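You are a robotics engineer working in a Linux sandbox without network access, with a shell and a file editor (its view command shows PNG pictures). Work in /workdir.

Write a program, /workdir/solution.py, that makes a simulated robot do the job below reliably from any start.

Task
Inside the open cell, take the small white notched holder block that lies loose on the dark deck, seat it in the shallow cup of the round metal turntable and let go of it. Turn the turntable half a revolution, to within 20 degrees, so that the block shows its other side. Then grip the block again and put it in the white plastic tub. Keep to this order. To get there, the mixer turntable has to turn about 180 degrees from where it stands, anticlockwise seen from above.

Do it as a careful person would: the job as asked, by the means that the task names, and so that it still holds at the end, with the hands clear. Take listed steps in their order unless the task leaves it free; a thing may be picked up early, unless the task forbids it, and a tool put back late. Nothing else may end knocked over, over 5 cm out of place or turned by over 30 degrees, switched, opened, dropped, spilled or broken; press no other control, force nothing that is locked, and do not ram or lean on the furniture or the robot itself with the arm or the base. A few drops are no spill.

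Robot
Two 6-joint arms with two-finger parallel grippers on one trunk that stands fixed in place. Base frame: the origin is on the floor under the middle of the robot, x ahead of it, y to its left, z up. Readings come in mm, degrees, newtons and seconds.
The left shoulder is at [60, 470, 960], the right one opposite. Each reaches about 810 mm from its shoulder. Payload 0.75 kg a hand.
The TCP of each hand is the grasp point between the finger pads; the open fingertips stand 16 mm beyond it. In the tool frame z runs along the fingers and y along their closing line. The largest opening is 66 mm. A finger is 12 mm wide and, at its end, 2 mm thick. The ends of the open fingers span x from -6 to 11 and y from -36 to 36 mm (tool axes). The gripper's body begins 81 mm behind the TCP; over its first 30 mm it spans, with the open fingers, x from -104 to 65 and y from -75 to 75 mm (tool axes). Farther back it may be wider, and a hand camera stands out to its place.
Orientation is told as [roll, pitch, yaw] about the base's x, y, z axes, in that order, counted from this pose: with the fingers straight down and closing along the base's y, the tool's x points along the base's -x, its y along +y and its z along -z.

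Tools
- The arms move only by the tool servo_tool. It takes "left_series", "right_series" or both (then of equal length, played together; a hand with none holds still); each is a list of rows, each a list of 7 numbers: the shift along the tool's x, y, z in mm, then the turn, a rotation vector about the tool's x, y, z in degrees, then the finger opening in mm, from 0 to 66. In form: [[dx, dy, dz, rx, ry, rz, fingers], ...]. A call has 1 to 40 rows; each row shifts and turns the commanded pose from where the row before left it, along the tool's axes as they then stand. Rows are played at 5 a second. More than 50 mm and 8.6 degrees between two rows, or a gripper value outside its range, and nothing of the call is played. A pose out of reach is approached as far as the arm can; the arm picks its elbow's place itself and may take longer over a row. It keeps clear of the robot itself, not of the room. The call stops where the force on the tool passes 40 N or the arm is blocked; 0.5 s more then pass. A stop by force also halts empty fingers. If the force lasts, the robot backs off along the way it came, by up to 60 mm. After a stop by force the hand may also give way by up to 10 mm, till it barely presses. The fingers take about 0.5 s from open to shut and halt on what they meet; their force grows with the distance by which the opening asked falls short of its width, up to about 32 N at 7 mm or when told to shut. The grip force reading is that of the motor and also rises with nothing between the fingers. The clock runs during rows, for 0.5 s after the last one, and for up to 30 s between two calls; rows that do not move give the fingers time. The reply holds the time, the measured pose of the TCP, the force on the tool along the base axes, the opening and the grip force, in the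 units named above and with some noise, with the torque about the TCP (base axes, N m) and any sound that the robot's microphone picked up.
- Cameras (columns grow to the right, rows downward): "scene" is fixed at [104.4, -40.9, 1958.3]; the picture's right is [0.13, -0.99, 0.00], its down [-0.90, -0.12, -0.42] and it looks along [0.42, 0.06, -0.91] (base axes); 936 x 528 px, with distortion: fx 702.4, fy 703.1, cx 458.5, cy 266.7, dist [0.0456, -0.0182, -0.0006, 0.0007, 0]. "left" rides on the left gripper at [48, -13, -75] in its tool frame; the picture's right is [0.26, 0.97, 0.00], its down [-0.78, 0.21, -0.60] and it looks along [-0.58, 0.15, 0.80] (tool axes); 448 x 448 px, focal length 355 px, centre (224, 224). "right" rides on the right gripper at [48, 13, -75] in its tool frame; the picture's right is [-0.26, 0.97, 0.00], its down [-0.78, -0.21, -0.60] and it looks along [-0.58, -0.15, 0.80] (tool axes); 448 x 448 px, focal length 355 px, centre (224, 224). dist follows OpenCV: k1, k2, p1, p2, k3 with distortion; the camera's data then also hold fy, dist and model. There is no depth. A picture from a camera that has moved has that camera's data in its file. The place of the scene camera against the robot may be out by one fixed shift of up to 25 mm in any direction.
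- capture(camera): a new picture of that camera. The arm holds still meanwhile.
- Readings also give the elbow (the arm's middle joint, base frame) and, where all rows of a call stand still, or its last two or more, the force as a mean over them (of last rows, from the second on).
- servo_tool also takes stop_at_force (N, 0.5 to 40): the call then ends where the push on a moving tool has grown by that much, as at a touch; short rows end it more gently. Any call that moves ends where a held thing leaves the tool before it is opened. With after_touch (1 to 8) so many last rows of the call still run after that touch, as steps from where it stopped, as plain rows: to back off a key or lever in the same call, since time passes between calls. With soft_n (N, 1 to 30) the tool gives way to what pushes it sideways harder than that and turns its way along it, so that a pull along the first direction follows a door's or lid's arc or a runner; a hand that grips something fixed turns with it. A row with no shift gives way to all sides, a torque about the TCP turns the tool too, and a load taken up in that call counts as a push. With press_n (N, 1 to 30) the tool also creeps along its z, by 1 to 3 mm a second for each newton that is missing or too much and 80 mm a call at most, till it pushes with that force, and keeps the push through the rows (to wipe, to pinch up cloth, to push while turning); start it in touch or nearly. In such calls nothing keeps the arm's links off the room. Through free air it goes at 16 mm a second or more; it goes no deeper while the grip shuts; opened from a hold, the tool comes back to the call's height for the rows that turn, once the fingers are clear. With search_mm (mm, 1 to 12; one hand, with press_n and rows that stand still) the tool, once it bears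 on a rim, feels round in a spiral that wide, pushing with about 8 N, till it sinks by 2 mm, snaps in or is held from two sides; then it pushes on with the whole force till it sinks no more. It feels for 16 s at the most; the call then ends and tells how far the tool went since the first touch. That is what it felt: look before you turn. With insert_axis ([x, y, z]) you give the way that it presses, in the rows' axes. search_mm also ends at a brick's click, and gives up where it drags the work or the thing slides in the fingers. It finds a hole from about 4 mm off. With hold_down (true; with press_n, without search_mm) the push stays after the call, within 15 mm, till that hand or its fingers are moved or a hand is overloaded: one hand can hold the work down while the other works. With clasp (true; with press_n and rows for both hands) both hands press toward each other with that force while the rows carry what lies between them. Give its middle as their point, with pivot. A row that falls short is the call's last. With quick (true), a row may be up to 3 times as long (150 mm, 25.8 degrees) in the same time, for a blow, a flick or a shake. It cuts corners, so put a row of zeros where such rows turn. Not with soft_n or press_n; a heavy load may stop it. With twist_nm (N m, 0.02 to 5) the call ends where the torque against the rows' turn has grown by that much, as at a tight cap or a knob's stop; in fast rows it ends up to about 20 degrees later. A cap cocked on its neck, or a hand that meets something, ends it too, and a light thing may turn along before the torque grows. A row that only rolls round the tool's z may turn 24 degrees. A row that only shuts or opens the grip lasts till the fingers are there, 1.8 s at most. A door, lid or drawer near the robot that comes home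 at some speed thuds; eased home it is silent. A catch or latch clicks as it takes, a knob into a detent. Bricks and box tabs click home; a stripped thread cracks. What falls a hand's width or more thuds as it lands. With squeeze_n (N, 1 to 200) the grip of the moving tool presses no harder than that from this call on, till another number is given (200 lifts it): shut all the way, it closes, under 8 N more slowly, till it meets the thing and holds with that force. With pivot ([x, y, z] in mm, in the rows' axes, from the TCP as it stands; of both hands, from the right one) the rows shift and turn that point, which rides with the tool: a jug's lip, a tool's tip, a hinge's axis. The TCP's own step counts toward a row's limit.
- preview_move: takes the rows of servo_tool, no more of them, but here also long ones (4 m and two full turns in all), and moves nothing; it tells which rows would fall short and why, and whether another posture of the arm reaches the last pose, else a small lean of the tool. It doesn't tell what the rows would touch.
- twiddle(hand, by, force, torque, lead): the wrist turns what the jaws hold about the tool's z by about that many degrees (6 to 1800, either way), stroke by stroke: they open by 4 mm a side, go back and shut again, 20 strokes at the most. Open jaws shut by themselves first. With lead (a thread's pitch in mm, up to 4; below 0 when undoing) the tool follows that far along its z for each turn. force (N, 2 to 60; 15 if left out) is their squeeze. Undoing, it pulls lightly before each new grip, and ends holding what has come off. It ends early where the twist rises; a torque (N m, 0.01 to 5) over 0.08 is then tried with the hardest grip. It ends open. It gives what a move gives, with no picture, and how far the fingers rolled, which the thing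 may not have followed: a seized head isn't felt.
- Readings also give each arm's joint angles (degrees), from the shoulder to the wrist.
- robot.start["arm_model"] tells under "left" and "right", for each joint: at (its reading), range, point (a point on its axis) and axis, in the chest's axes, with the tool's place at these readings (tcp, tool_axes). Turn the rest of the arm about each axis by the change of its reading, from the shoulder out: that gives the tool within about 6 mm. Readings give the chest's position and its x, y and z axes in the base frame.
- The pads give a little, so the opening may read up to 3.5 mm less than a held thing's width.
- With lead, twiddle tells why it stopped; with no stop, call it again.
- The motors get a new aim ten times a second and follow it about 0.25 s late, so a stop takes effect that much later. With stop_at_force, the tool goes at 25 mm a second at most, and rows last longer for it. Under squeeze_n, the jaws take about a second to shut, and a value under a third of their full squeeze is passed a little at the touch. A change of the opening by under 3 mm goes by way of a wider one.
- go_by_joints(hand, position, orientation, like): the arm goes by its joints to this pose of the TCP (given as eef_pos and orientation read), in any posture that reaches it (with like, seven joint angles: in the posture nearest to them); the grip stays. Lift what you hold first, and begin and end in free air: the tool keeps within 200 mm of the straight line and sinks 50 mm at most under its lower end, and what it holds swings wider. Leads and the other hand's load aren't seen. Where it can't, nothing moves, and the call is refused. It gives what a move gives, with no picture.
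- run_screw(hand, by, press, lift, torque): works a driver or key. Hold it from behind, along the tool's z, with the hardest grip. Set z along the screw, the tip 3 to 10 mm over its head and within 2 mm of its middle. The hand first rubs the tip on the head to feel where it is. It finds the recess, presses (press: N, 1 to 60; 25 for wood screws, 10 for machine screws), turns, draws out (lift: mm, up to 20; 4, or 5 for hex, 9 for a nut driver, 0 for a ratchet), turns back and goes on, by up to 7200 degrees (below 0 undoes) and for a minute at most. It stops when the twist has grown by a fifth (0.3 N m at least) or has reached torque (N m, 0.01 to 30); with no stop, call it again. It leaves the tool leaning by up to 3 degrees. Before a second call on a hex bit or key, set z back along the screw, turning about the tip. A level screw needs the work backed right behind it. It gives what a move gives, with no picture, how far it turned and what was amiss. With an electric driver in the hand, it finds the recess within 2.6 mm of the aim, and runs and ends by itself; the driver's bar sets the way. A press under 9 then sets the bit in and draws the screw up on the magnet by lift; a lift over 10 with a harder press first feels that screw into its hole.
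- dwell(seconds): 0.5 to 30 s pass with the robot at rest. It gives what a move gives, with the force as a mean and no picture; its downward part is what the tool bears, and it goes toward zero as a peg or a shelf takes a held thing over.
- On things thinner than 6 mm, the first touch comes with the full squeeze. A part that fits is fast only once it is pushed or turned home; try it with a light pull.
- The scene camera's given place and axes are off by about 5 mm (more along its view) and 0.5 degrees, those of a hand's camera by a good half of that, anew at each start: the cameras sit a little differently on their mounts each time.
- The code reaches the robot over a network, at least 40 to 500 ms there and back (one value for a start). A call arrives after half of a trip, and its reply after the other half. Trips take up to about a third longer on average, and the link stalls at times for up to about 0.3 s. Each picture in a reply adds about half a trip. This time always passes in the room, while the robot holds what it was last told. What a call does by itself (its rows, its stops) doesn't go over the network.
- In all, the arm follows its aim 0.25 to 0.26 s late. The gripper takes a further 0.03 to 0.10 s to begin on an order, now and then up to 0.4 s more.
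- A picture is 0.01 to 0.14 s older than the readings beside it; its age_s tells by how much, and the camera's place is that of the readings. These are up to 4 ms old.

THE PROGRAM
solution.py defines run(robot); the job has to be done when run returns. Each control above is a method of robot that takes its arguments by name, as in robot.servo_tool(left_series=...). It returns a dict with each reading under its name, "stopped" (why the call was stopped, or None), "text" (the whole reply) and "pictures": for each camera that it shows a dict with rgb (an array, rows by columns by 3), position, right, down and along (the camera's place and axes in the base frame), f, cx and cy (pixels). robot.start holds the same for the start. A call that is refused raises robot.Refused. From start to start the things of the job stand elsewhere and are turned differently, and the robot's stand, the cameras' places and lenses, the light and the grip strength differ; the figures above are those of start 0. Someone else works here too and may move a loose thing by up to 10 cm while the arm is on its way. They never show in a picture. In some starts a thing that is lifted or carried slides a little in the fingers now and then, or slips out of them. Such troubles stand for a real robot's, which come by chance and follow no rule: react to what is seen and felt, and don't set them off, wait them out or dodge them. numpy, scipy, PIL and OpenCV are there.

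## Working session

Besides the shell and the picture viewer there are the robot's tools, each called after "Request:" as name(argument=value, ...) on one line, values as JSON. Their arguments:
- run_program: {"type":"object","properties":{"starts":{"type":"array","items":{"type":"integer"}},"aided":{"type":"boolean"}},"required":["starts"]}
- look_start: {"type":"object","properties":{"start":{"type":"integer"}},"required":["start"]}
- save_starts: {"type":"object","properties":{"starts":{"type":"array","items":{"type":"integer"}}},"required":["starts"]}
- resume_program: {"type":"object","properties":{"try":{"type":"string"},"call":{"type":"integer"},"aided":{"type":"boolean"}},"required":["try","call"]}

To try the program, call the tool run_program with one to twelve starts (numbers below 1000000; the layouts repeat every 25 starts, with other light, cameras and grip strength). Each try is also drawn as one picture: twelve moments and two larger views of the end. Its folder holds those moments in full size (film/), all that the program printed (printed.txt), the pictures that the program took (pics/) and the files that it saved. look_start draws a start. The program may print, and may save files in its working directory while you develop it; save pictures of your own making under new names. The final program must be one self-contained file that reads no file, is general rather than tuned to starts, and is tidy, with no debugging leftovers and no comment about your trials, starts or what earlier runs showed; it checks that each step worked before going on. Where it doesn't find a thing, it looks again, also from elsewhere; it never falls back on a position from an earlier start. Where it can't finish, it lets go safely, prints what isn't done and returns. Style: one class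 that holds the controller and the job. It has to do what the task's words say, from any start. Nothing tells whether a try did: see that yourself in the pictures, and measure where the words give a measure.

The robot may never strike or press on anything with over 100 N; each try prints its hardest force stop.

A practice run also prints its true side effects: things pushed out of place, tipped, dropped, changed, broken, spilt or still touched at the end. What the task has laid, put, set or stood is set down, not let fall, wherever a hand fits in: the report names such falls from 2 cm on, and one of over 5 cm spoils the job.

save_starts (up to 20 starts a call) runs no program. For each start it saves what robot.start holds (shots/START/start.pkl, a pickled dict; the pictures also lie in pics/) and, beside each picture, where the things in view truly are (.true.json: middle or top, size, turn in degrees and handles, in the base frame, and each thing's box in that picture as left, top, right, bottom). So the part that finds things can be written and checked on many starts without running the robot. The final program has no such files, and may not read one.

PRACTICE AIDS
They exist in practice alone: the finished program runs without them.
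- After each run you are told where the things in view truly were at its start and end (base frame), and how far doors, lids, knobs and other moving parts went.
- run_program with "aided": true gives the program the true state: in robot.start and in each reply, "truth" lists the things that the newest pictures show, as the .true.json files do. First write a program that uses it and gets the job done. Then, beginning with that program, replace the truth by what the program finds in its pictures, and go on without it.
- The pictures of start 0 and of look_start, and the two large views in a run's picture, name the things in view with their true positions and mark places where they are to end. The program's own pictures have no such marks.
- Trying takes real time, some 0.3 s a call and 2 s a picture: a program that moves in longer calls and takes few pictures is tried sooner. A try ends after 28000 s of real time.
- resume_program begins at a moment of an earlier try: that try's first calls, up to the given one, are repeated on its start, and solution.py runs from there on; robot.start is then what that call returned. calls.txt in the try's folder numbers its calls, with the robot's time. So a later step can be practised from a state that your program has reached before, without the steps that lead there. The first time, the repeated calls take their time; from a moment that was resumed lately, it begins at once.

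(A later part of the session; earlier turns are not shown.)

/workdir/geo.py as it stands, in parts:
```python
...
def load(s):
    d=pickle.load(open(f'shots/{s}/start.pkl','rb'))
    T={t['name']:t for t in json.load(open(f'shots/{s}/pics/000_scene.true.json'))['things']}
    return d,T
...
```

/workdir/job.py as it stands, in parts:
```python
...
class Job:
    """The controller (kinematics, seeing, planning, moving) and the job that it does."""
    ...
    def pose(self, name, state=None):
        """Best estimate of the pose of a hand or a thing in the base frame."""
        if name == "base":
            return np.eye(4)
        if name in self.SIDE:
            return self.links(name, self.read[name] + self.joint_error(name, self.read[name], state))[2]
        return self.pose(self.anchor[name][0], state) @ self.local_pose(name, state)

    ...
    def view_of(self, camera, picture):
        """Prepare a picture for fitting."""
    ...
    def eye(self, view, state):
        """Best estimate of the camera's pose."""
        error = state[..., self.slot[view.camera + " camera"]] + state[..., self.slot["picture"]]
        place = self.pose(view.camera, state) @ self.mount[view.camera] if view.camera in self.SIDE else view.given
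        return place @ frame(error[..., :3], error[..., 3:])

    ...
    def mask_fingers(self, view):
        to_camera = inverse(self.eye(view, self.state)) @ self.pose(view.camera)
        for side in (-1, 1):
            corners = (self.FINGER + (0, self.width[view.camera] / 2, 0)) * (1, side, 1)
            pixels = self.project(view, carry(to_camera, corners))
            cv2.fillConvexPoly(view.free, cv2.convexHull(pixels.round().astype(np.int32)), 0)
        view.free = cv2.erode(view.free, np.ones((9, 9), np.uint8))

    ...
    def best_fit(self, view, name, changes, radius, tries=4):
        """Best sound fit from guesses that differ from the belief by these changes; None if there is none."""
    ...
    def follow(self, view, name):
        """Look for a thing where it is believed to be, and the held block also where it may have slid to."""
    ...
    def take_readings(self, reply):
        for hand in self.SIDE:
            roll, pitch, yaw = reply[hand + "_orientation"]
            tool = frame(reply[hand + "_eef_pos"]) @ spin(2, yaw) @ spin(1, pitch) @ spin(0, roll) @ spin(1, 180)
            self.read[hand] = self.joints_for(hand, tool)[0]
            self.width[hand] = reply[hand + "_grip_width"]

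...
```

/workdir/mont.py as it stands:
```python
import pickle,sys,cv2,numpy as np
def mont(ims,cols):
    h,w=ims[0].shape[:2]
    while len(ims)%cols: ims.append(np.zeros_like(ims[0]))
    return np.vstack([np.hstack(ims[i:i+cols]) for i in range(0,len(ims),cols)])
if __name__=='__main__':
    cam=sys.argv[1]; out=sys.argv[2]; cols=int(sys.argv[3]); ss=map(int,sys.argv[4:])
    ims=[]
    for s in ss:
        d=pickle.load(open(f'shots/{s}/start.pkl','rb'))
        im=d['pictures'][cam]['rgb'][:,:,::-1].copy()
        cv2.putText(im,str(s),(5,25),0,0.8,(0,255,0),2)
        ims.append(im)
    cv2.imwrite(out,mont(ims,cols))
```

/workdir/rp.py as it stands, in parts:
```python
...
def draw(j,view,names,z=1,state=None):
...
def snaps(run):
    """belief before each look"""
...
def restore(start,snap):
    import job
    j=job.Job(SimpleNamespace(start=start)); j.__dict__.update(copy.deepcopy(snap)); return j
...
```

View /workdir/v/a.png

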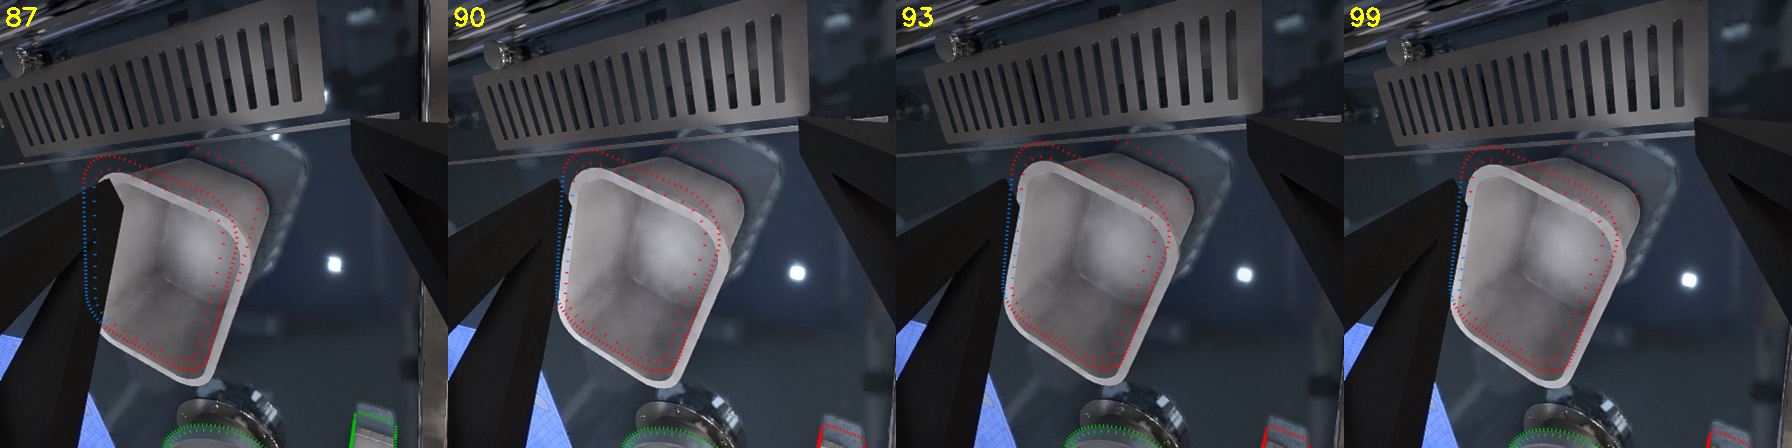

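```bash
cd /workdir && cat > t17.py <<'E'
from rp import *
import job
np.set_printoptions(linewidth=200,suppress=True,precision=1)
start,S=snaps('009_start11')
i,c,p,snap=[s for s in S if s[0]==87][0]
for order in (("cup","block","tub"),("tub","cup","block")):
    j=restore(start,snap); v=j.view_of(c,p)
    fit=j.best_fit(v,"fingers",np.outer((0,-5,5),np.eye(6)[2]),8); j.accept(v,"fingers",fit); j.mask_fingers(v)
    acc=j.accept
    def accept(v,n,f): print(n,"%.2f/%.2f/%.0f n=%d"%(f.share,f.shown,f.surprise,f.count)); acc(v,n,f); print('   ',j.state[j.slot['right']],j.state[j.slot['right camera']],j.pose('tub')[:3,3],j.pose('block')[:3,3])
    j.accept=accept
    for n in order: j.follow(v,n)
    cv2.imwrite('v/%s.png'%order[0],draw(j,v,sorted(j.seen),2))
cv2.imwrite('v/a.png',mont([cv2.imread('v/cup.png'),cv2.imread('v/tub.png')],2))
E
python3 t17.py; cat ev.py; head -30 runs/009_start11/log.txt | cut -c1-200
```

```text
cup 0.65/0.32/2 n=32
    [-0.6  0.1 -0.1  3.3  0.9  1.5  0.   0.  -0.   0.   0.   0. ] [-1.6 -1.1  3.2  0.1 -0.1  0.1] [ 551.1 -115.   900. ] [419.8 130.3 915.4]
block 0.75/0.59/2 n=54
    [ 0.1 -0.2 -0.1  3.5  2.1  2.7  0.  -0.1 -0.   0.   0.   0. ] [-1.6 -1.1  3.2  0.1 -0.1  0.1] [ 553.1 -113.5  900. ] [421.1 131.3 915.3]
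tub 0.99/0.69/8 n=128
    [-2.7 -0.2  0.4  4.3  0.6 -1.6  0.  -0.1  0.1  0.   0.   0. ] [-1.6 -1.1  3.2  0.1 -0.1  0.1] [ 552.3 -113.8  900. ] [420.5 131.2 915.4]
cup 0.69/0.19/0 n=20
    [-2.9 -0.2  0.4  4.5  0.4 -1.8  0.  -0.1  0.2  0.   0.   0. ] [-1.6 -1.1  3.2  0.1 -0.1  0.1] [ 552.5 -113.3  900.1] [420.6 131.3 915.4]
block 0.95/0.35/5 n=37
    [-3.  -0.2  0.2  4.8  0.8 -2.   0.  -0.1  0.1  0.   0.   0. ] [-1.6 -1.1  3.2  0.1 -0.1  0.1] [ 551.4 -114.   900.1] [420.7 130.5 915.1]
"""re-examine every logged look with the current code: ev.py RUN..."""
from rp import *
import job,time
np.set_printoptions(linewidth=200,suppress=True,precision=1)
A=job.Job.accept
def acc(s,v,n,f): s.last=getattr(s,'last',{}); s.last[n]=f; A(s,v,n,f)
job.Job.accept=acc
for run in sys.argv[1:]:
    start,S=snaps(run); out=[]
    for i,c,p,snap in S[2:]:
        j=restore(start,snap); b0=j.local_pose('block') if 'block' in j.seen else None; v=j.examine(c,p); t=[]
        for n in sorted(j.seen):
            if n in v.found:
                d=job.step(b0,j.local_pose(n)) if n=='block' else np.zeros(6)
                t.append(f'{n[0]}{100*j.last[n].share:.0f}'+(f'[{job.norm(d[:3]):.0f}mm {job.norm(d[3:]):.0f}d]' if job.norm(d[:3])>1.5 or job.norm(d[3:])>1.5 else ''))
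            elif j.in_sight(v,n): t.append(n[0].upper()+'!')
        out.append(f'{i}{"s" if c=="scene" else ""}:'+','.join(t))
    print(run,' '.join(out))
    0 #0   look left | fingers 0.77/0.9/2 |  missed []
    0 #0   search cup () cup 0.96/1.0/3 cup@base [587.7 172.9 931.8] yaw 0 tilt 13 1s
    0 #0   search block () NONE 7s
    0 #0   search tub () NONE 5s
    0 #0   look scene | cup 0.95/1.0/1 |  missed []
    0 #0   search block () block 0.99/1.0/1 block@base [453.9 405.6 915.6] yaw 29 tilt 0 9s
    0 #0   search tub () tub 0.85/0.9/1 tub@base [ 549.2 -113.8  900. ] yaw 64 tilt 0 6s
    0 #0 LOCATE cup
   33 #1   drive l 22 q [30. 25. 60. 15. 74. 69.] dq [ 0.1  0.2  0.  -0.  -0.6  0.2] d [ 1.3 -1.8 -1.4] at [ 514.  154. 1059.] F [ 5. -4.  2.] w 66.0
   33 #2   look left | cup 0.80/1.0/2 fingers 0.83/0.9/0 |  missed []
   33 #2 LOCATE tub
   38 #3   drive l 22 q [ 48.  28.  59.  27.  40. 102.] dq [-0.1  0.1  0.   0.   0.1  0. ] d [ 0.3  0.3 -1.3] at [ 448.  -57. 1109.] F [ 0. -2. -0.] w 66.0
   38 #4   look left | tub 0.96/1.0/1 |  missed []
   38 #4 DELIVER cup
   38 #4   grip 66 66.0 None
   38 #4 LOCATE block False
   44 #5   drive l 22 q [ 15.  13.  76.   4.  82. 122.] dq [ 0.   0.1  0.6 -0.1 -0.3 -0. ] d [-0.6  0.5 -4.3] at [ 496.  341. 1043.] F [ 4. -0. -2.] w 66.0
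   44 #6   look left | block 0.87/1.0/2 | block@base [461.4 406.5 915.5] yaw 29 tilt 0 missed []
   44 #6   plan_transfer ('left', 'cup') cost 2.7 [-38  64  -9   0  34 100 -71 -16 -23   0   0 -88 100] 2s
   44 #6 PICK ('left', 'cup', 3)
   44 #6   grip 66 66.0 None
   57 #8   drive l 22 q [  14.    3.   99.   -4.   74. -136.] dq [-0.1  0.3 -0.1 -0.2 -0.2 -0. ] d [ 1.8  0.7 -1.1] at [436. 392. 996.] F [ 7. -2.  1.] w 66.0
   57 #9   look left | block 0.99/0.6/3 | block@base [461.  406.  915.5] yaw 29 tilt 0 missed []
   57 #9   plan_transfer ('left', 'cup') cost 2.9 [-38  64 -10   0  34  99 -71 -16 -23   0   0 -88  99] 1s
   61 #10   drive l 7 q [  14.    5.  104.   -5.   67. -135.] dq [-0.2  0.1 -0.  -0.1 -0.1  0.2] d [ 0.8  1.2 -0.8] at [438. 394. 957.] F [ 4. -0. -1.] w 66.0
   61 #11   look left | block 1.00/0.6/1 | block@base [460.9 405.8 915.5] yaw 29 tilt 0 missed []
   64 #12   drive l 7 q [  13.    8.  107.   -5.   61. -135.] dq [-0.1  0.2 -0.1 -0.1  0.   0.1] d [ 0.8  1.1 -0.7] at [440. 395. 926.] F [ 5. -1.  0.] w 66.0
   64 #13   look left | block 0.90/0.6/2 | block@base [460.1 405.5 915.5] yaw 29 tilt 0 missed []
   66 #14   grip 0 34.1 30.9
   66 #15   look left | block 0.89/0.5/0 | block@left [22.9  0.1 13.5] yaw 1 tilt 175 missed []
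```

View /workdir/v/a.png

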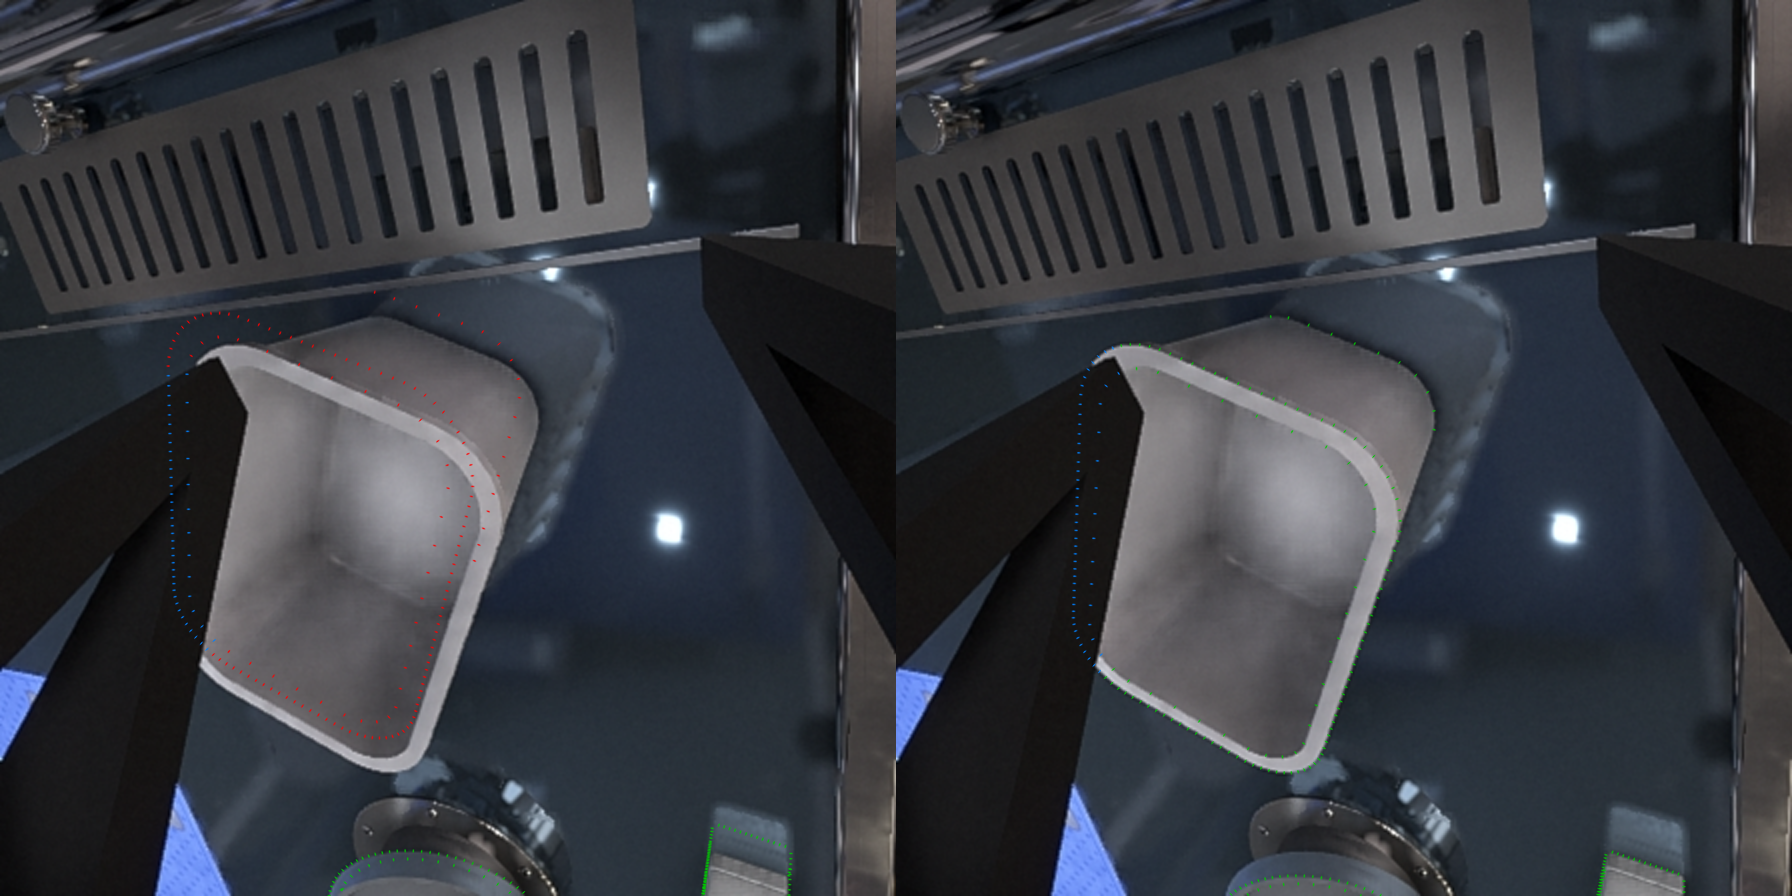

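```bash
cd /workdir && cat runs/009_start4/printed.txt; awk '/DELIVER tub/{f=1} f' runs/009_start4/log.txt | grep -v "plan_put" | cut -c1-215
```

```text
The turntable has turned by 86 degrees.
The turntable has turned by 178 degrees.
Trying again: the block has slipped out of the fingers
Trying again: the block has slipped out of the fingers
Done.
t=454 calls=129 cpu=313
  152 #57 DELIVER tub
  152 #57   grip 66 65.9 None
  152 #57 LOCATE block False
  154 #58   drive l 22 q [ 40.  20.  63. -24.  80. -82.] dq [ 0.1 -0.2 -0.1  0.1 -0.2  0. ] d [-0.1 -1.6  2.3] at [ 503.  197. 1081.] F [ 0. -2. -0.] w 65.9
  154 #59   look left | block 0.88/1.0/1 cup 0.92/1.0/0 tub 0.90/0.5/0 | block@cup [ 1.7 -0.7 17.1] yaw 128 tilt 0 missed []
  154 #59   plan_transfer ('left', 'tub') cost 18.4 [ 96 -92  51  -2  24  18  -4 -58   9  44  76 -60  -5] 10s
  154 #59   plan_transfer ('right', 'tub') cost 675.0 [-61  60 -80 100 -99  52  32  45  23  22  58 -92  55] 10s
  154 #59   plan_transfer ('right', 'tub') cost 15.5 [  8 100  21 -23 -65  20  41  11 -36 -11  63 -52  83] 7s
  154 #59   plan_transfer ('left', 'base') cost 2.8 [ 100  -98   36    1   48   70 -100  -48   88    2   -2  -87  100] 13s
  154 #59 PICK ('left', 'tub', 18)
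  154 #59   grip 66 65.9 None
  195 #61   drive l 22 q [ 33.   9.  97.   9.  35. 154.] dq [ 0.1  0.1 -0.1 -0.1  0.4 -0. ] d [-0.8 -0.1 -1. ] at [ 487.  169. 1016.] F [-0. -0. -4.] w 65.9
  195 #62   look left | block 0.94/1.0/6 cup 0.79/0.6/0 | block@cup [ 1.6 -0.3 17.7] yaw 128 tilt 0 missed []
  195 #62   plan_transfer ('left', 'tub') cost 18.4 [ 96 -92  51  -2  24  18  -4 -58   9  44  76 -60  -5] 1s
  200 #63   drive l 7 q [ 33.  14.  96.  10.  30. 152.] dq [-0.1 -0.  -0.   0.3  0.3 -0.4] d [-0.4  0.3  0.2] at [504. 159. 982.] F [-2.  0. -2.] w 65.9
  200 #64   look left | block 0.87/0.9/3 cup 0.76/0.5/0 | block@cup [ 1.6 -0.2 17.9] yaw 128 tilt 0 missed []
  203 #65   drive l 7 q [ 33.  19.  95.  11.  26. 151.] dq [-0.1 -0.1  0.2  0.5 -0.  -0.4] d [-0.3  0.9 -0.7] at [517. 151. 952.] F [-0.  1. -2.] w 65.9
  203 #66   look left | block 0.91/0.8/2 cup 0.74/0.4/0 | block@cup [ 1.6 -0.2 17.9] yaw 128 tilt 0 missed []
  205 #67   grip 0 34.2 33.0
  205 #68   look left | block 0.95/0.6/0 cup 0.74/0.4/0 | block@left [23.  -0.  22.3] yaw -180 tilt 150 missed []
  209 #69   drive l 7 q [ 33.   9.  97.   8.  34. 154.] dq [ 0.   0.3 -0.1 -0.3  0.1  0.1] d [ 0.5 -0.1 -2.1] at [ 488.  170. 1015.] F [10. -6.  3.] w 34.2
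  209 #69 PUT ('left', 'tub', 18)
  209 #70   look left | block 0.77/0.6/3 cup 0.74/0.6/0 | block@left [22.8 -0.1 22.5] yaw -180 tilt 150 missed []
  215 #71   STOP stopped in row 15 (left hand): the held thing left the tool; the commanded pose is now the measured one
  215 #71 RECOVER the block has slipped out of the fingers
  217 #72   grip 45 45.4 0.1
  219 #73   grip 66 65.9 0.1
  219 #73 LOCATE block True
  226 #74   drive l 22 q [ 41.   3.  79.  15.  46. 115.] dq [-0.  -1.4 -0.2 -0.5 -0.1  0.9] d [-2.5  4.2 15.3] at [ 433.   92. 1178.] F [11. -7.  8.] w 65.9
  226 #75   look left | cup 0.82/1.0/0 tub 0.98/1.0/1 |  missed ['block']
  226 #75   search block (True,) NONE 47s
  226 #76   look scene | cup 0.97/0.5/0 tub 0.97/1.0/2 |  missed []
  226 #76   search block (True,) block 1.00/1.0/2 block@base [429.5 237.3 915.6] yaw -39 tilt 180 82s
  290 #77   drive l 22 q [ 39.   3.  89.   3.  66. 119.] dq [ 0.2 -1.3  0.3 -0.2  0.   0.8] d [-3.3  1.   8.6] at [ 403.  181. 1061.] F [ 2. -2. -2.] w 65.9
  290 #78   look left | block 1.00/1.0/9 cup 0.83/0.2/1 | block@base [430.6 238.9 915.6] yaw -40 tilt 180 missed []
  290 #78   plan_transfer ('left', 'tub') cost 24.8 [ -5 -48  49   1 -58  49   6 -52   8  44  74 -53 -11] 10s
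  290 #78   plan_transfer ('right', 'tub') cost 913.2 [  17  -58  -75  100 -100 -100   35   -1  -75   28   83  -60  -40] 11s
  290 #78   plan_transfer ('right', 'tub') cost 16.9 [-43 -87  94  -2  39  40 -16  36  -1  10  13 -62  -5] 7s
  290 #78   plan_transfer ('left', 'base') cost 1006.6 [ -53 -100   79  -60  -88   52 -100   56    7  100  -60  -54   37] 11s
  290 #78 PICK ('left', 'tub', 25)
  290 #78   grip 66 65.9 None
  324 #79   drive l 22 q [ 27. -14. 120.   9.  43. 163.] dq [-0.3 -1.8 -0.2  0.4 -0.1 -0. ] d [ 0.5  1.1 13.1] at [ 386.  278. 1011.] F [3. 1. 0.] w 65.9
  324 #80   look left | block 0.96/1.0/4 | block@base [430.7 239.5 915.6] yaw -40 tilt 180 missed []
  324 #80   plan_transfer ('left', 'tub') cost 24.1 [ -5 -50  51   1 -57  50   5 -61   9  46  73 -60 -11] 1s
  327 #81   drive l 22 q [ 27. -14. 121.  10.  42. 162.] dq [-0.2 -1.  -0.1  0.7  0.2 -0.2] d [-0.7 -0.2  7.1] at [ 383.  278. 1005.] F [-1. -2. -4.] w 65.9
  327 #82   look left | block 0.98/0.9/1 | block@base [430.6 239.5 915.6] yaw -40 tilt 180 missed []
  327 #82   plan_transfer ('left', 'tub') cost 22.9 [ -5 -50  51   1 -57  50   5 -61   9  46  73 -60 -11] 1s
  331 #83   drive l 22 q [ 27. -14. 121.  10.  42. 162.] dq [-0.2 -1.  -0.1  0.6  0.  -0.4] d [-0.2 -0.2  7.3] at [ 384.  278. 1005.] F [ 1. -1. -5.] w 65.9
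  331 #84   look left | block 0.98/0.9/0 | block@base [430.5 239.5 915.6] yaw -40 tilt 180 missed []
  331 #84   plan_transfer ('left', 'tub') cost 22.9 [ -5 -50  51   1 -57  50   5 -61   9  46  73 -60 -11] 1s
  334 #85   drive l 22 q [ 28. -14. 121.   9.  42. 163.] dq [ 0.1 -0.9 -0.1  0.4  0.1  0.3] d [-1.2 -1.   6.5] at [ 383.  277. 1005.] F [ 2. -2. -4.] w 65.9
  334 #86   look left | block 0.97/0.9/0 | block@base [430.5 239.5 915.7] yaw -40 tilt 180 missed []
  334 #86   plan_transfer ('left', 'tub') cost 22.8 [ -5 -50  51   1 -57  50   5 -61   9  46  73 -60 -11] 1s
  337 #87   drive l 22 q [ 28. -14. 121.   9.  42. 163.] dq [ 0.  -0.9 -0.2  0.5 -0.2  0.2] d [ 0.1 -1.4  7.7] at [ 384.  277. 1006.] F [ 4. -4. -3.] w 65.9
  337 #88   look left | block 1.00/1.0/0 | block@base [430.5 239.5 915.7] yaw -40 tilt 180 missed []
  337 #88   plan_transfer ('left', 'tub') cost 22.8 [ -5 -50  51   1 -57  50   5 -61   9  46  73 -60 -11] 1s
  342 #89   drive l 7 q [ 28.  -8. 123.  10.  34. 162.] dq [ 0.1 -0.9  0.   0.3 -0.1  0.5] d [-0.3 -0.8  6.6] at [396. 267. 966.] F [ 4. -4. -2.] w 65.9
  342 #90   look left | block 0.96/0.8/2 | block@base [430.5 239.5 915.7] yaw -40 tilt 180 missed []
  344 #91   drive l 7 q [ 28.  -8. 123.  10.  34. 162.] dq [-0.  -0.8 -0.   0.7 -0.3 -0.1] d [ 0.6 -1.2  6. ] at [397. 266. 966.] F [ 4. -3. -4.] w 65.9
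  344 #92   look left | block 0.93/0.9/1 | block@base [430.6 239.5 915.7] yaw -40 tilt 179 missed []
  346 #93   drive l 7 q [ 28.  -7. 123.   9.  34. 162.] dq [ 0.1 -0.3 -0.1 -0.   0.1  0.2] d [-0.3 -0.3  2.5] at [396. 267. 962.] F [ 5. -2. -4.] w 65.9
  346 #94   look left | block 0.96/0.8/1 | block@base [430.6 239.5 915.7] yaw -40 tilt 179 missed []
  349 #95   drive l 7 q [ 29.  -2. 124.  11.  28. 161.] dq [ 0.1 -0.4  0.1  0.2 -0.  -0. ] d [-0.7 -0.5  2.1] at [406. 259. 930.] F [ 2. -3. -5.] w 65.9
  349 #96   look left | block 0.97/0.8/2 | block@base [430.6 239.5 915.7] yaw -40 tilt 179 missed []
  351 #97   grip 0 34.2 32.7
  351 #98   look left | block 0.92/0.6/2 | block@left [20.5 -0.4 28.7] yaw -1 tilt 31 missed []
  354 #99   STOP stopped in row 11 (left hand): the held thing left the tool; the commanded pose is now the measured one
  354 #99 RECOVER the block has slipped out of the fingers
  355 #100   grip 45 45.4 0.1
  357 #101   grip 66 65.9 0.0
  357 #101 LOCATE block True
  363 #102   drive l 22 q [ 26. -22. 114.   8.  41. 166.] dq [ 0.5 -0.2  0.3 -0.9 -0.1  0.5] d [-1.7 -0.5 -1.5] at [ 403.  283. 1119.] F [-8.  5. -7.] w 65.9
  363 #103   look left | cup 0.97/0.7/4 tub 0.83/0.1/1 |  missed ['block']
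  363 #103   search block (True,) block 1.00/1.0/1 block@base [416.4 251.8 915.5] yaw 141 tilt 180 27s
  363 #103   plan_transfer ('left', 'tub') cost 34.7 [-86 -82  15  23 -35  86 -36 -37   8  35  79 -63 -20] 8s
  363 #103   plan_transfer ('right', 'tub') cost 934.1 [ -58   26   79 -100 -100  -75  -13   50  -89   18   30  -69   35] 7s
  363 #103   plan_transfer ('right', 'tub') cost 16.9 [-18 -40  95  -2  39  52 -13  39   0   8  15 -83  11] 4s
  363 #103   plan_transfer ('left', 'base') cost 1262.6 [ 87 -82  56 -97 -86 -86 -98  10  -6 100 -64 -97 -95] 7s
  363 #103 PICK ('left', 'tub', 35)
  363 #103   grip 66 65.9 None
  401 #104   drive l 22 q [33. 27. 66. -1. 98. -6.] dq [ 0.3  1.5  0.1 -0.3 -0.1  0.3] d [ -0.3  -1.6 -12.2] at [444. 228. 988.] F [-2. -0. -6.] w 65.9
  401 #105   look left | block 1.00/0.7/21 cup 0.92/0.5/2 | block@base [417.  252.1 916. ] yaw 141 tilt 180 missed []
  401 #105   plan_transfer ('left', 'tub') cost 34.4 [-84 -82  15  19 -36  86 -34 -43   8  40  81 -65 -17] 1s
  405 #106   drive l 22 q [32. 26. 65. -1. 98. -6.] dq [ 0.2 -0.4  0.  -0.4 -0.2  0.4] d [ 0.4 -0.2  2.7] at [ 446.  230. 1003.] F [-7.  5. -2.] w 65.9
  405 #107   look left | block 0.97/0.7/3 cup 0.91/0.8/1 | block@base [417.2 252.3 916.2] yaw 141 tilt 180 missed []
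  405 #107   plan_transfer ('left', 'tub') cost 33.4 [-84 -82  15  19 -36  86 -34 -43   8  40  81 -65 -17] 1s
  409 #108   drive l 7 q [32. 27. 73. -1. 90. -6.] dq [ 0.2  1.1  0.1 -0.3 -0.3  0.2] d [ 0.3 -0.8 -9.1] at [441. 233. 953.] F [ 8. -5. -0.] w 65.9
  409 #109   look left | block 1.00/0.7/6 cup 0.90/0.3/0 | block@base [417.1 252.3 916. ] yaw 141 tilt 179 missed []
  412 #110   drive l 7 q [32. 25. 73. -1. 90. -7.] dq [ 0.  -0.   0.  -0.2  0.1  0.1] d [-0.2  1.   0. ] at [441. 235. 962.] F [-8.  6. -3.] w 65.9
  412 #111   look left | block 0.99/0.7/2 cup 0.96/0.3/0 | block@base [417.2 252.4 916.1] yaw 141 tilt 179 missed []
  415 #112   drive l 7 q [32. 27. 79. -0. 84. -7.] dq [ 0.1  0.8 -0.1 -0.2 -0.   0. ] d [ 0.2  0.1 -5.5] at [437. 237. 925.] F [-2.  3. -4.] w 65.9
  415 #113   look left | block 0.93/0.7/8 cup 0.67/0.2/0 | block@base [417.1 252.3 915.9] yaw 141 tilt 179 missed []
  417 #114   drive l 7 q [32. 26. 79. -0. 84. -7.] dq [ 0.   0.1 -0.2 -0.2 -0.1  0.1] d [ 1.2 -0.3 -0.3] at [438. 236. 930.] F [-4.  3. -2.] w 65.9
  417 #115   look left | block 0.91/0.7/3 cup 0.64/0.2/0 | block@base [417.2 252.2 915.9] yaw 141 tilt 179 missed []
  419 #116   grip 0 34.2 32.6
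  419 #117   look left | block 1.00/0.5/1 cup 0.75/0.1/0 | block@left [24.6 -0.3 18.3] yaw 0 tilt 9 missed []
  423 #118   drive l 7 q [32. 27. 65. -0. 98. -7.] dq [ 0.   0.8  0.1 -0.1 -0.   0. ] d [ 0.4 -0.3 -6.5] at [446. 231. 994.] F [-4.  2. -5.] w 34.2
  423 #118 PUT ('left', 'tub', 35)
  423 #119   look left | block 1.00/0.5/0 cup 0.87/0.3/0 | block@left [24.6 -0.4 18.4] yaw 0 tilt 9 missed []
  430 #120   drive l 16 q [ 43.  31.  56.  26.  51. -36.] dq [ 0.1  0.7 -0.6 -0.4  0.5  0.1] d [ 0.6 -1.3 -5.1] at [ 482.  -16. 1068.] F [ 1. -3. -0.] w 34.2
  430 #121   look left | block 0.81/0.5/14 tub 0.95/0.2/2 | block@left [24.5 -0.3 18.8] yaw 0 tilt 9 missed []
  435 #122   drive l 7 q [ 44.  38.  59.  29.  42. -41.] dq [ 0.1  0.1  0.2 -0.2 -0.2 -0.1] d [-0.7 -0.7 -2. ] at [490. -40. 998.] F [ 13. -11.   3.] w 34.2
  435 #123   look left | tub 0.79/0.1/5 |  missed []
  439 #124   drive l 4 q [ 45.  42.  57.  30.  39. -42.] dq [ 0.   0.3 -0.4 -0.3  0.3  0.3] d [-0.  -0.4 -1.6] at [496. -51. 967.] F [ 3. -3. -0.] w 34.2
  440 #125   grip 45 45.2 0.1
  446 #126   drive l 7 q [ 43.  30.  57.  26.  50. -37.] dq [-0.1 -0.1  0.4 -0.1 -0.1 -0.4] d [ 0.2  1.3 -1.3] at [ 481.  -13. 1071.] F [ 8. -6.  3.] w 45.2
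  448 #127   grip 66 65.9 0.0
  448 #127 PARK
  454 #128   drive l 22 q [ 16. -20.  90.   0. 110.   1.] dq [ 0.7 -0.4  0.1  0.1  0.1  0.5] d [-2.6 -2.5  0.9] at [ 285.  407. 1166.] F [ 1. -1.  2.] w 65.9
```

```bash
cd /workdir && cat > t18.py <<'E'
import pickle,numpy as np,job,sys
from types import SimpleNamespace
np.set_printoptions(linewidth=200,suppress=True,precision=2)
L=pickle.load(open('runs/009_start4/log.pkl','rb'))
j=job.Job(SimpleNamespace(start=L[0][2]))
for i in (69,71,72,73,74,98,99,100,101,102):
    n,kw,r=L[i]
    if n!='servo_tool': continue
    j.take_readings(r); print(i,len(kw['left_series']),r['t'],r['left_eef_pos'],r['left_orientation'],j.read['left'],r['left_wrist_force'],r['left_grip_width'])
    if r['stopped']: print(r['text'])
E
python3 t18.py; grep -h -A3 STOP runs/008*/log.txt | grep "STOP\|drive" | cut -c1-200 | head -50
```

```text
69 17 209.0 [490.4, 176.8, 1012.1] [-13.0, 37.3, 120.7] [ 32.93   8.95  96.54   5.99  35.6  154.39] [9.8, -6.1, 2.6] 34.2
71 40 214.8 [501.5, 116.5, 1034.9] [-37.9, 17.9, 63.1] [35.74 15.91 83.15 12.78 41.02 98.42] [9.8, -7.7, 4.5] 0.0
t: 214.8
left_eef_pos: [501.5, 116.5, 1034.9]
left_orientation: [-37.9, 17.9, 63.1]
left_wrist_force: [9.8, -7.7, 4.5]
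left_ft_torque: [0.18, 0.37, -0.04]
left_grip_width: 0.0
left_grasp_force: 22.7
left_joint angles: [35.8, 16.0, 0.0, 83.0, 12.7, 41.1, 98.5]
left_elbow: [173.8, 388.0, 1231.8]
right_eef_pos: [227.2, -642.3, 1157.2]
right_orientation: [-21.3, -19.1, 3.8]
right_wrist_force: [0.6, -0.6, 0.1]
right_ft_torque: [0.04, 0.02, -0.01]
right_grip_width: 65.9
right_grasp_force: 0.0
right_joint angles: [-45.4, -37.9, 0.0, 108.5, -0.5, 81.2, -45.6]
right_elbow: [-35.9, -372.1, 1233.0]
left joints allow a turn about the tool's z of: [270.0, -70.0]
chest position: [-0.0, -0.1, 960.0]
chest axes: [[1.0, 0.0, 0.0], [0.0, 1.0, 0.0], [0.0, 0.0, 1.0]]
stopped in row 15 (left hand): the held thing left the tool; the commanded pose is now the measured one
72 3 217.3 [501.7, 116.9, 1034.6] [-37.9, 17.7, 63.2] [35.78 15.9  83.18 12.42 40.99 98.67] [5.8, -3.0, 3.7] 45.4
73 3 219.1 [501.7, 117.0, 1034.4] [-37.9, 17.6, 63.2] [35.81 15.9  83.2  12.28 40.98 98.73] [5.4, -3.2, 3.5] 65.9
74 23 226.4 [437.1, 98.5, 1173.9] [-43.5, 31.9, 65.6] [ 40.83   3.37  78.79  13.6   47.35 114.92] [10.6, -7.3, 8.0] 65.9
99 17 354.0 [393.3, 278.4, 985.7] [-2.5, 30.9, 138.5] [ 27.44 -10.73 122.04   7.64  38.27 161.92] [0.6, -0.1, 6.4] 0.0
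t: 354.0
left_eef_pos: [393.3, 278.4, 985.7]
left_orientation: [-2.5, 30.9, 138.5]
left_wrist_force: [0.6, -0.1, 6.4]
left_ft_torque: [0.18, 0.32, -0.06]
left_grip_width: 0.0
left_grasp_force: 25.1
left_joint angles: [27.5, -10.7, 0.0, 122.0, 7.6, 38.2, 162.0]
left_elbow: [63.1, 469.0, 1266.2]
right_eef_pos: [227.2, -642.3, 1157.2]
right_orientation: [-21.3, -19.1, 3.7]
right_wrist_force: [-0.2, 0.0, -0.7]
right_ft_torque: [-0.01, 0.01, -0.03]
right_grip_width: 65.9
right_grasp_force: 0.0
right_joint angles: [-45.4, -37.9, 0.0, 108.5, -0.5, 81.2, -45.6]
right_elbow: [-35.9, -372.1, 1233.0]
left joints allow a turn about the tool's z of: [330.0, -10.0]
chest position: [-0.0, -0.1, 960.0]
chest axes: [[1.0, 0.0, 0.0], [0.0, 1.0, 0.0], [0.0, 0.0, 1.0]]
stopped in row 11 (left hand): the held thing left the tool; the commanded pose is now the measured one
100 3 355.4 [393.9, 278.1, 984.0] [-2.7, 30.9, 138.4] [ 27.54 -10.5  122.16   7.39  37.86 162.09] [0.4, 1.7, 3.3] 45.4
101 3 356.9 [393.0, 278.8, 982.7] [-2.7, 30.5, 138.4] [ 27.56 -10.45 122.23   7.19  38.12 162.23] [-2.8, 2.5, 0.8] 65.9
102 21 363.4 [404.9, 289.5, 1116.0] [-6.5, 46.2, 140.1] [ 25.67 -21.71 113.16   5.68  42.26 165.97] [-8.2, 5.3, -6.7] 65.9
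  145 #48   STOP stopped in row 4 (left hand): the force on the tool passed its limit at 40 N (the readings are from after the stop); the commanded pose is now the measured one
  147 #49   STOP stopped in row 4 (left hand): the force on the tool passed its limit at 40 N (the readings are from after the stop); the commanded pose is now the measured one
  148 #50   STOP stopped in row 4 (left hand): the force on the tool passed its limit at 40 N (the readings are from after the stop); the commanded pose is now the measured one
  150 #51   STOP stopped in row 4 (left hand): the force on the tool passed its limit at 40 N (the readings are from after the stop); the commanded pose is now the measured one
  152 #52   STOP stopped in row 4 (left hand): the force on the tool passed its limit at 40 N (the readings are from after the stop); the commanded pose is now the measured one
  154 #53   STOP stopped in row 6 (left hand): the force on the tool passed its limit at 40 N (the readings are from after the stop); the commanded pose is now the measured one
  164 #55   drive l 6 q [ 41.  54.  43. -35.  30.  38.] dq [-0.1 -0.3  0.6  0.8  0.  -0.9] d [-1.   1.4 -1.7] at [655.  31. 944.] F [ 5. -3. -5.] w 7.4
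  170 #57   drive l 7 q [ 41.  49.  44. -32.  33.  34.] dq [-0.1 -1.1  0.8  0.5 -0.7 -0.7] d [-1.   0.4  8.6] at [644.  33. 996.] F [-1. -1. -1.] w 20.4
  258 #90   STOP stopped in row 5 (left hand): the force on the tool passed its limit at 40 N (the readings are from after the stop); the commanded pose is now the measured one
  268 #92   drive l 6 q [ 40.  52.  47. -34.  27.  33.] dq [-0.1 -0.4  0.8 -0.1 -0.2 -1.1] d [-0.8  1.6 -0.8] at [652.  33. 944.] F [ 16. -13.  -1.] w 7.0
  274 #94   drive l 7 q [ 41.  48.  48. -31.  31.  30.] dq [ 0.1 -0.2  0.9 -1.1 -0.5  0.8] d [-1.   0.4 -2.7] at [640.  35. 985.] F [ 9. -8. -1.] w 19.7
  414 #131   STOP stopped in row 10 (left hand): the arm was blocked (upper arm on something outside); the commanded pose is now the measured one
```

```bash
cd /workdir && for s in 5 12 9; do echo == $s; cat runs/009_start$s/printed.txt; grep -B8 -A8 RECOVER runs/009_start$s/log.txt | cut -c1-190; done
```

```text
== 5
The turntable has turned by 90 degrees.
The turntable has turned by 175 degrees.
Trying again: the block is not where it was
Done.
t=328 calls=95 cpu=115
  182 #63   grip 66 65.9 None
  223 #65   drive l 22 q [ 24.  11.  94.  13.  37. 148.] dq [ 0.   0.1  0.3  0.1  0.  -0.1] d [-1.2 -0.  -2.9] at [ 532.  229. 1011.] F [-5.  3. -6.] w 65.9
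  223 #66   look left | block 0.77/0.8/10 cup 0.87/0.5/0 | block@cup [ 1.3  1.  16.7] yaw -45 tilt 0 missed []
  223 #66   plan_transfer ('left', 'tub') cost 16.9 [-99  52 -48  -1  30  81 -14 -59  -7  44 -78 -69 -53] 1s
  227 #67   drive l 7 q [ 25.  17.  91.  13.  33. 149.] dq [-0.1 -0.3 -0.3  0.2  0.1 -0.4] d [1.1 0.1 4.7] at [556. 214. 984.] F [ 8. -3.  2.] w 65.9
  227 #68   look left | block 0.64/0.9/5 cup 0.78/0.5/1 | block@cup [ 1.3  1.1 16.9] yaw -45 tilt 0 missed []
  231 #69   drive l 7 q [ 26.  23.  88.  12.  30. 150.] dq [ 0.1 -0.1 -0.4 -0.3  0.5  0.4] d [-0.  -0.6  2.2] at [572. 201. 954.] F [ 3. -3.  0.] w 65.9
  231 #70   look left | cup 0.69/0.4/0 |  missed ['block']
  231 #70 RECOVER the block is not where it was
  236 #71   drive l 7 q [ 25.  11.  94.  11.  37. 150.] dq [-0.1 -0.  -0.2  0.1  0.5 -0.4] d [-0.5  0.3  0.4] at [ 532.  228. 1014.] F [ 7. -5.  3.] w 65.9
  236 #71   grip 66 65.9 0.1
  236 #71 LOCATE block False
  240 #72   drive l 22 q [ 31.  12.  82.   6.  39. 128.] dq [ 0.1 -0.2  0.1  0.1  0.1 -0. ] d [-1.4 -0.1  0.5] at [ 538.  165. 1090.] F [ 1. -1.  1.] w 65.9
  240 #73   look left | block 0.65/1.0/6 cup 0.79/1.0/3 | block@cup [ 1.2  1.3 17. ] yaw -45 tilt 0 missed []
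  240 #73   plan_transfer ('left', 'tub') cost 20.1 [-91  92  -8   0  29  91  31 -15  -6  22 -67 -76 -29] 11s
  240 #73   plan_transfer ('right', 'tub') cost 1114.7 [  29   28   16 -100 -100  100   50   -6  -45  -17   16  -65   94] 10s
  240 #73   plan_transfer ('right', 'tub') cost 9.0 [-48 -39 -21  -8 -10 -45  41 -10  41 -19  -6 -65  67] 7s
== 12
The turntable has turned by 92 degrees.
The turntable has turned by 184 degrees.
Trying again: the block is not where it was
Done.
t=438 calls=120 cpu=204
  322 #93   plan_transfer ('right', 'tub') cost 28.0 [-28  13 -56  -8 -73   3  11 -29   6  58 -28 -50 -17] 11s
  322 #93 PICK ('right', 'tub', 28)
  322 #93   grip 66 66.0 None
  348 #94   drive r 22 q [ 53.  26.  72.   8.  50. 166.] dq [-0.1  0.2 -0.3  0.   0.6 -0. ] d [ 0.2 -0.6 -0.9] at [398.  12. 997.] F [-4. -4. -4.] w 66.0
  348 #95   look right | block 0.86/1.0/2 | block@base [421.7  61.2 915. ] yaw 64 tilt 0 missed []
  348 #95   plan_transfer ('right', 'tub') cost 28.0 [-28  13 -56  -8 -73   3  11 -29   6  58 -28 -50 -17] 1s
  352 #96   drive r 7 q [ 53.  30.  73.   8.  45. 165.] dq [-0.   0.  -0.1 -0.  -0.1 -0.1] d [0.5 0.5 0.8] at [404.  24. 960.] F [2. 3. 0.] w 66.0
  352 #97   look right |  |  missed ['block']
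  352 #97 RECOVER the block is not where it was
  356 #98   drive r 7 q [ 53.  26.  72.   8.  49. 165.] dq [-0.1  0.2  0.   0.1 -0.2 -0.3] d [ 1.2 -0.  -1.4] at [399.  13. 996.] F [6. 7. 0.] w 66.0
  356 #98   grip 66 66.0 0.0
  356 #98 LOCATE block True
  359 #99   drive r 22 q [ 60.  24.  69.  -2.  42. 142.] dq [ 0.1 -0.1 -0.  -0.3  0.3  0. ] d [-0.7 -0.4  0.3] at [ 374.   61. 1056.] F [-5. -7. -7.] w 66.0
  359 #100   look right | cup 0.88/0.2/3 |  missed ['block']
  359 #100   search block (True,) block 0.99/1.0/1 block@base [443.2  -3.3 915.6] yaw -116 tilt 0 22s
  359 #100   plan_transfer ('left', 'tub') cost 84.6 [-62   3 -57 -32 -16  28  57   5   1  92 -15   9  -1] 10s
  359 #100   plan_transfer ('right', 'tub') cost 28.2 [ 64 -82  54  -5 -81 -17  11 -30   7  58 -12 -49 -25] 10s
== 9
Trying again: the block is not where it was
The turntable has turned by 89 degrees.
The turntable has turned by 179 degrees.
Done.
t=388 calls=115 cpu=154
   29 #5   drive l 22 q [ 44.  19.  68.  10.  85. 102.] dq [ 0.   0.   0.3  0.1 -0.1 -0.1] d [-0.6 -0.2 -1.6] at [ 382.  110. 1049.] F [ 2. -2.  1.] w 66.0
   29 #6   look left | block 1.00/1.0/3 cup 1.00/0.1/0 | block@base [408.  171.4 915.2] yaw 117 tilt 0 missed []
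   29 #6   plan_transfer ('left', 'cup') cost 2.3 [ 48 -30  16   0  47  25 -84  16  75   0   0 -71  77] 3s
   29 #6   plan_transfer ('right', 'cup') cost 48.6 [ -67  -98  -89   91 -100  -40   36   67   39  -27  -25  -87  -96] 2s
   29 #6 PICK ('left', 'cup', 2)
   29 #6   grip 66 66.0 None
   38 #7   drive l 22 q [ 37.   9.  92.   4.  71. 154.] dq [ 0.   0.1  0.1 -0.3 -0.2  0.3] d [ 0.8  0.3 -1.3] at [394. 200. 994.] F [11. -8.  4.] w 66.0
   38 #8   look left |  |  missed ['block']
   38 #8 RECOVER the block is not where it was
   38 #8   grip 66 66.0 None
   38 #8 LOCATE block False
   42 #9   drive l 22 q [ 47.   7.  86.  -1.  63. 134.] dq [ 0.2 -0.1  0.4  0.  -0.   0.1] d [-2.   0.2 -1.4] at [ 386.  121. 1053.] F [-8.  7. -8.] w 66.0
   42 #10   look left | cup 0.95/0.1/0 |  missed ['block']
   42 #10   search block (False,) block 1.00/0.8/1 block@base [478.6 158.8 915.4] yaw 119 tilt 0 3s
   42 #10   plan_transfer ('left', 'cup') cost 2.3 [ 38 -11  16  -1  47  97 -37 -35  75   0   0 -80  77] 3s
   42 #10   plan_transfer ('right', 'cup') cost 461.0 [ -73  -88  -96  100 -100  -27   80  -95   39    2   -3  -98 -100] 2s
   42 #10 PICK ('left', 'cup', 2)
```

```bash
cd /workdir && (python3 rp.py 009_start5 v/a.png 64 66 68 70 73 77 79 81 > /tmp/a.log 2>&1 &) ; python3 rp.py 009_start7 v/b.png $(grep -A40 "PUT.*tub" runs/009_start7/log.txt | grep look | awk '{print substr($2,2)}'); grep -A40 "PUT.*tub" runs/009_start7/log.txt | cut -c1-200; sleep 20; cat /tmp/a.log
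```

```text
  371 #99 PUT ('right', 'tub', 7)
  371 #100   look right | block 0.89/0.7/0 tub 0.76/0.2/1 | block@right [-16.2  -0.1   9.6] yaw 0 tilt 179 missed []
  371 #100   plan_put ('right', 'tub') cost 6.8 [ 31   6  51 -29  26 -97 100] 0s
  378 #101   drive r 16 q [44. 30. 55. -1. 77. 93.] dq [-0.1  0.5  0.2  0.  -0.2  0.2] d [ 0.9 -0.2 -6.1] at [ 467.  -82. 1033.] F [ 7.  5. -1.] w 33.8
  378 #102   look right | block 0.84/0.7/0 tub 0.69/0.2/3 | block@right [-16.3  -0.2   9.5] yaw 0 tilt 179 missed []
  378 #102   plan_put ('right', 'tub') cost 6.6 [ 31   6  51 -29  26 -97 100] 0s
  384 #103   drive r 7 q [44. 35. 58. -1. 68. 93.] dq [ 0.   0.1 -0.3 -0.2  0.3  0.1] d [ 0.3 -0.1  0.1] at [485. -65. 967.] F [3. 4. 0.] w 33.8
  384 #104   look right | tub 0.74/0.1/3 |  missed []
  388 #105   drive r 4 q [44. 38. 57. -1. 65. 93.] dq [ 0.  -0.3 -0.6  0.1  0.5 -0.1] d [0.2 1.1 6. ] at [493. -57. 941.] F [-8. -7. -4.] w 33.8
  390 #106   grip 45 44.9 0.1
  395 #107   drive r 7 q [44. 29. 54. -1. 78. 93.] dq [-0.   0.2 -0.5  0.   0.4  0.1] d [0.3 0.2 0.6] at [ 466.  -82. 1040.] F [12. 10.  7.] w 44.9
  397 #108   grip 66 66.0 0.1
  397 #108 PARK
  406 #109   drive r 22 q [ 55. -46. 110.  -0. 116.  -0.] dq [-0.2  0.1 -0.1 -0.1 -0.  -0.5] d [1.  0.1 0.3] at [ 116. -392. 1144.] F [4. 1. 5.] w 66.0
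```

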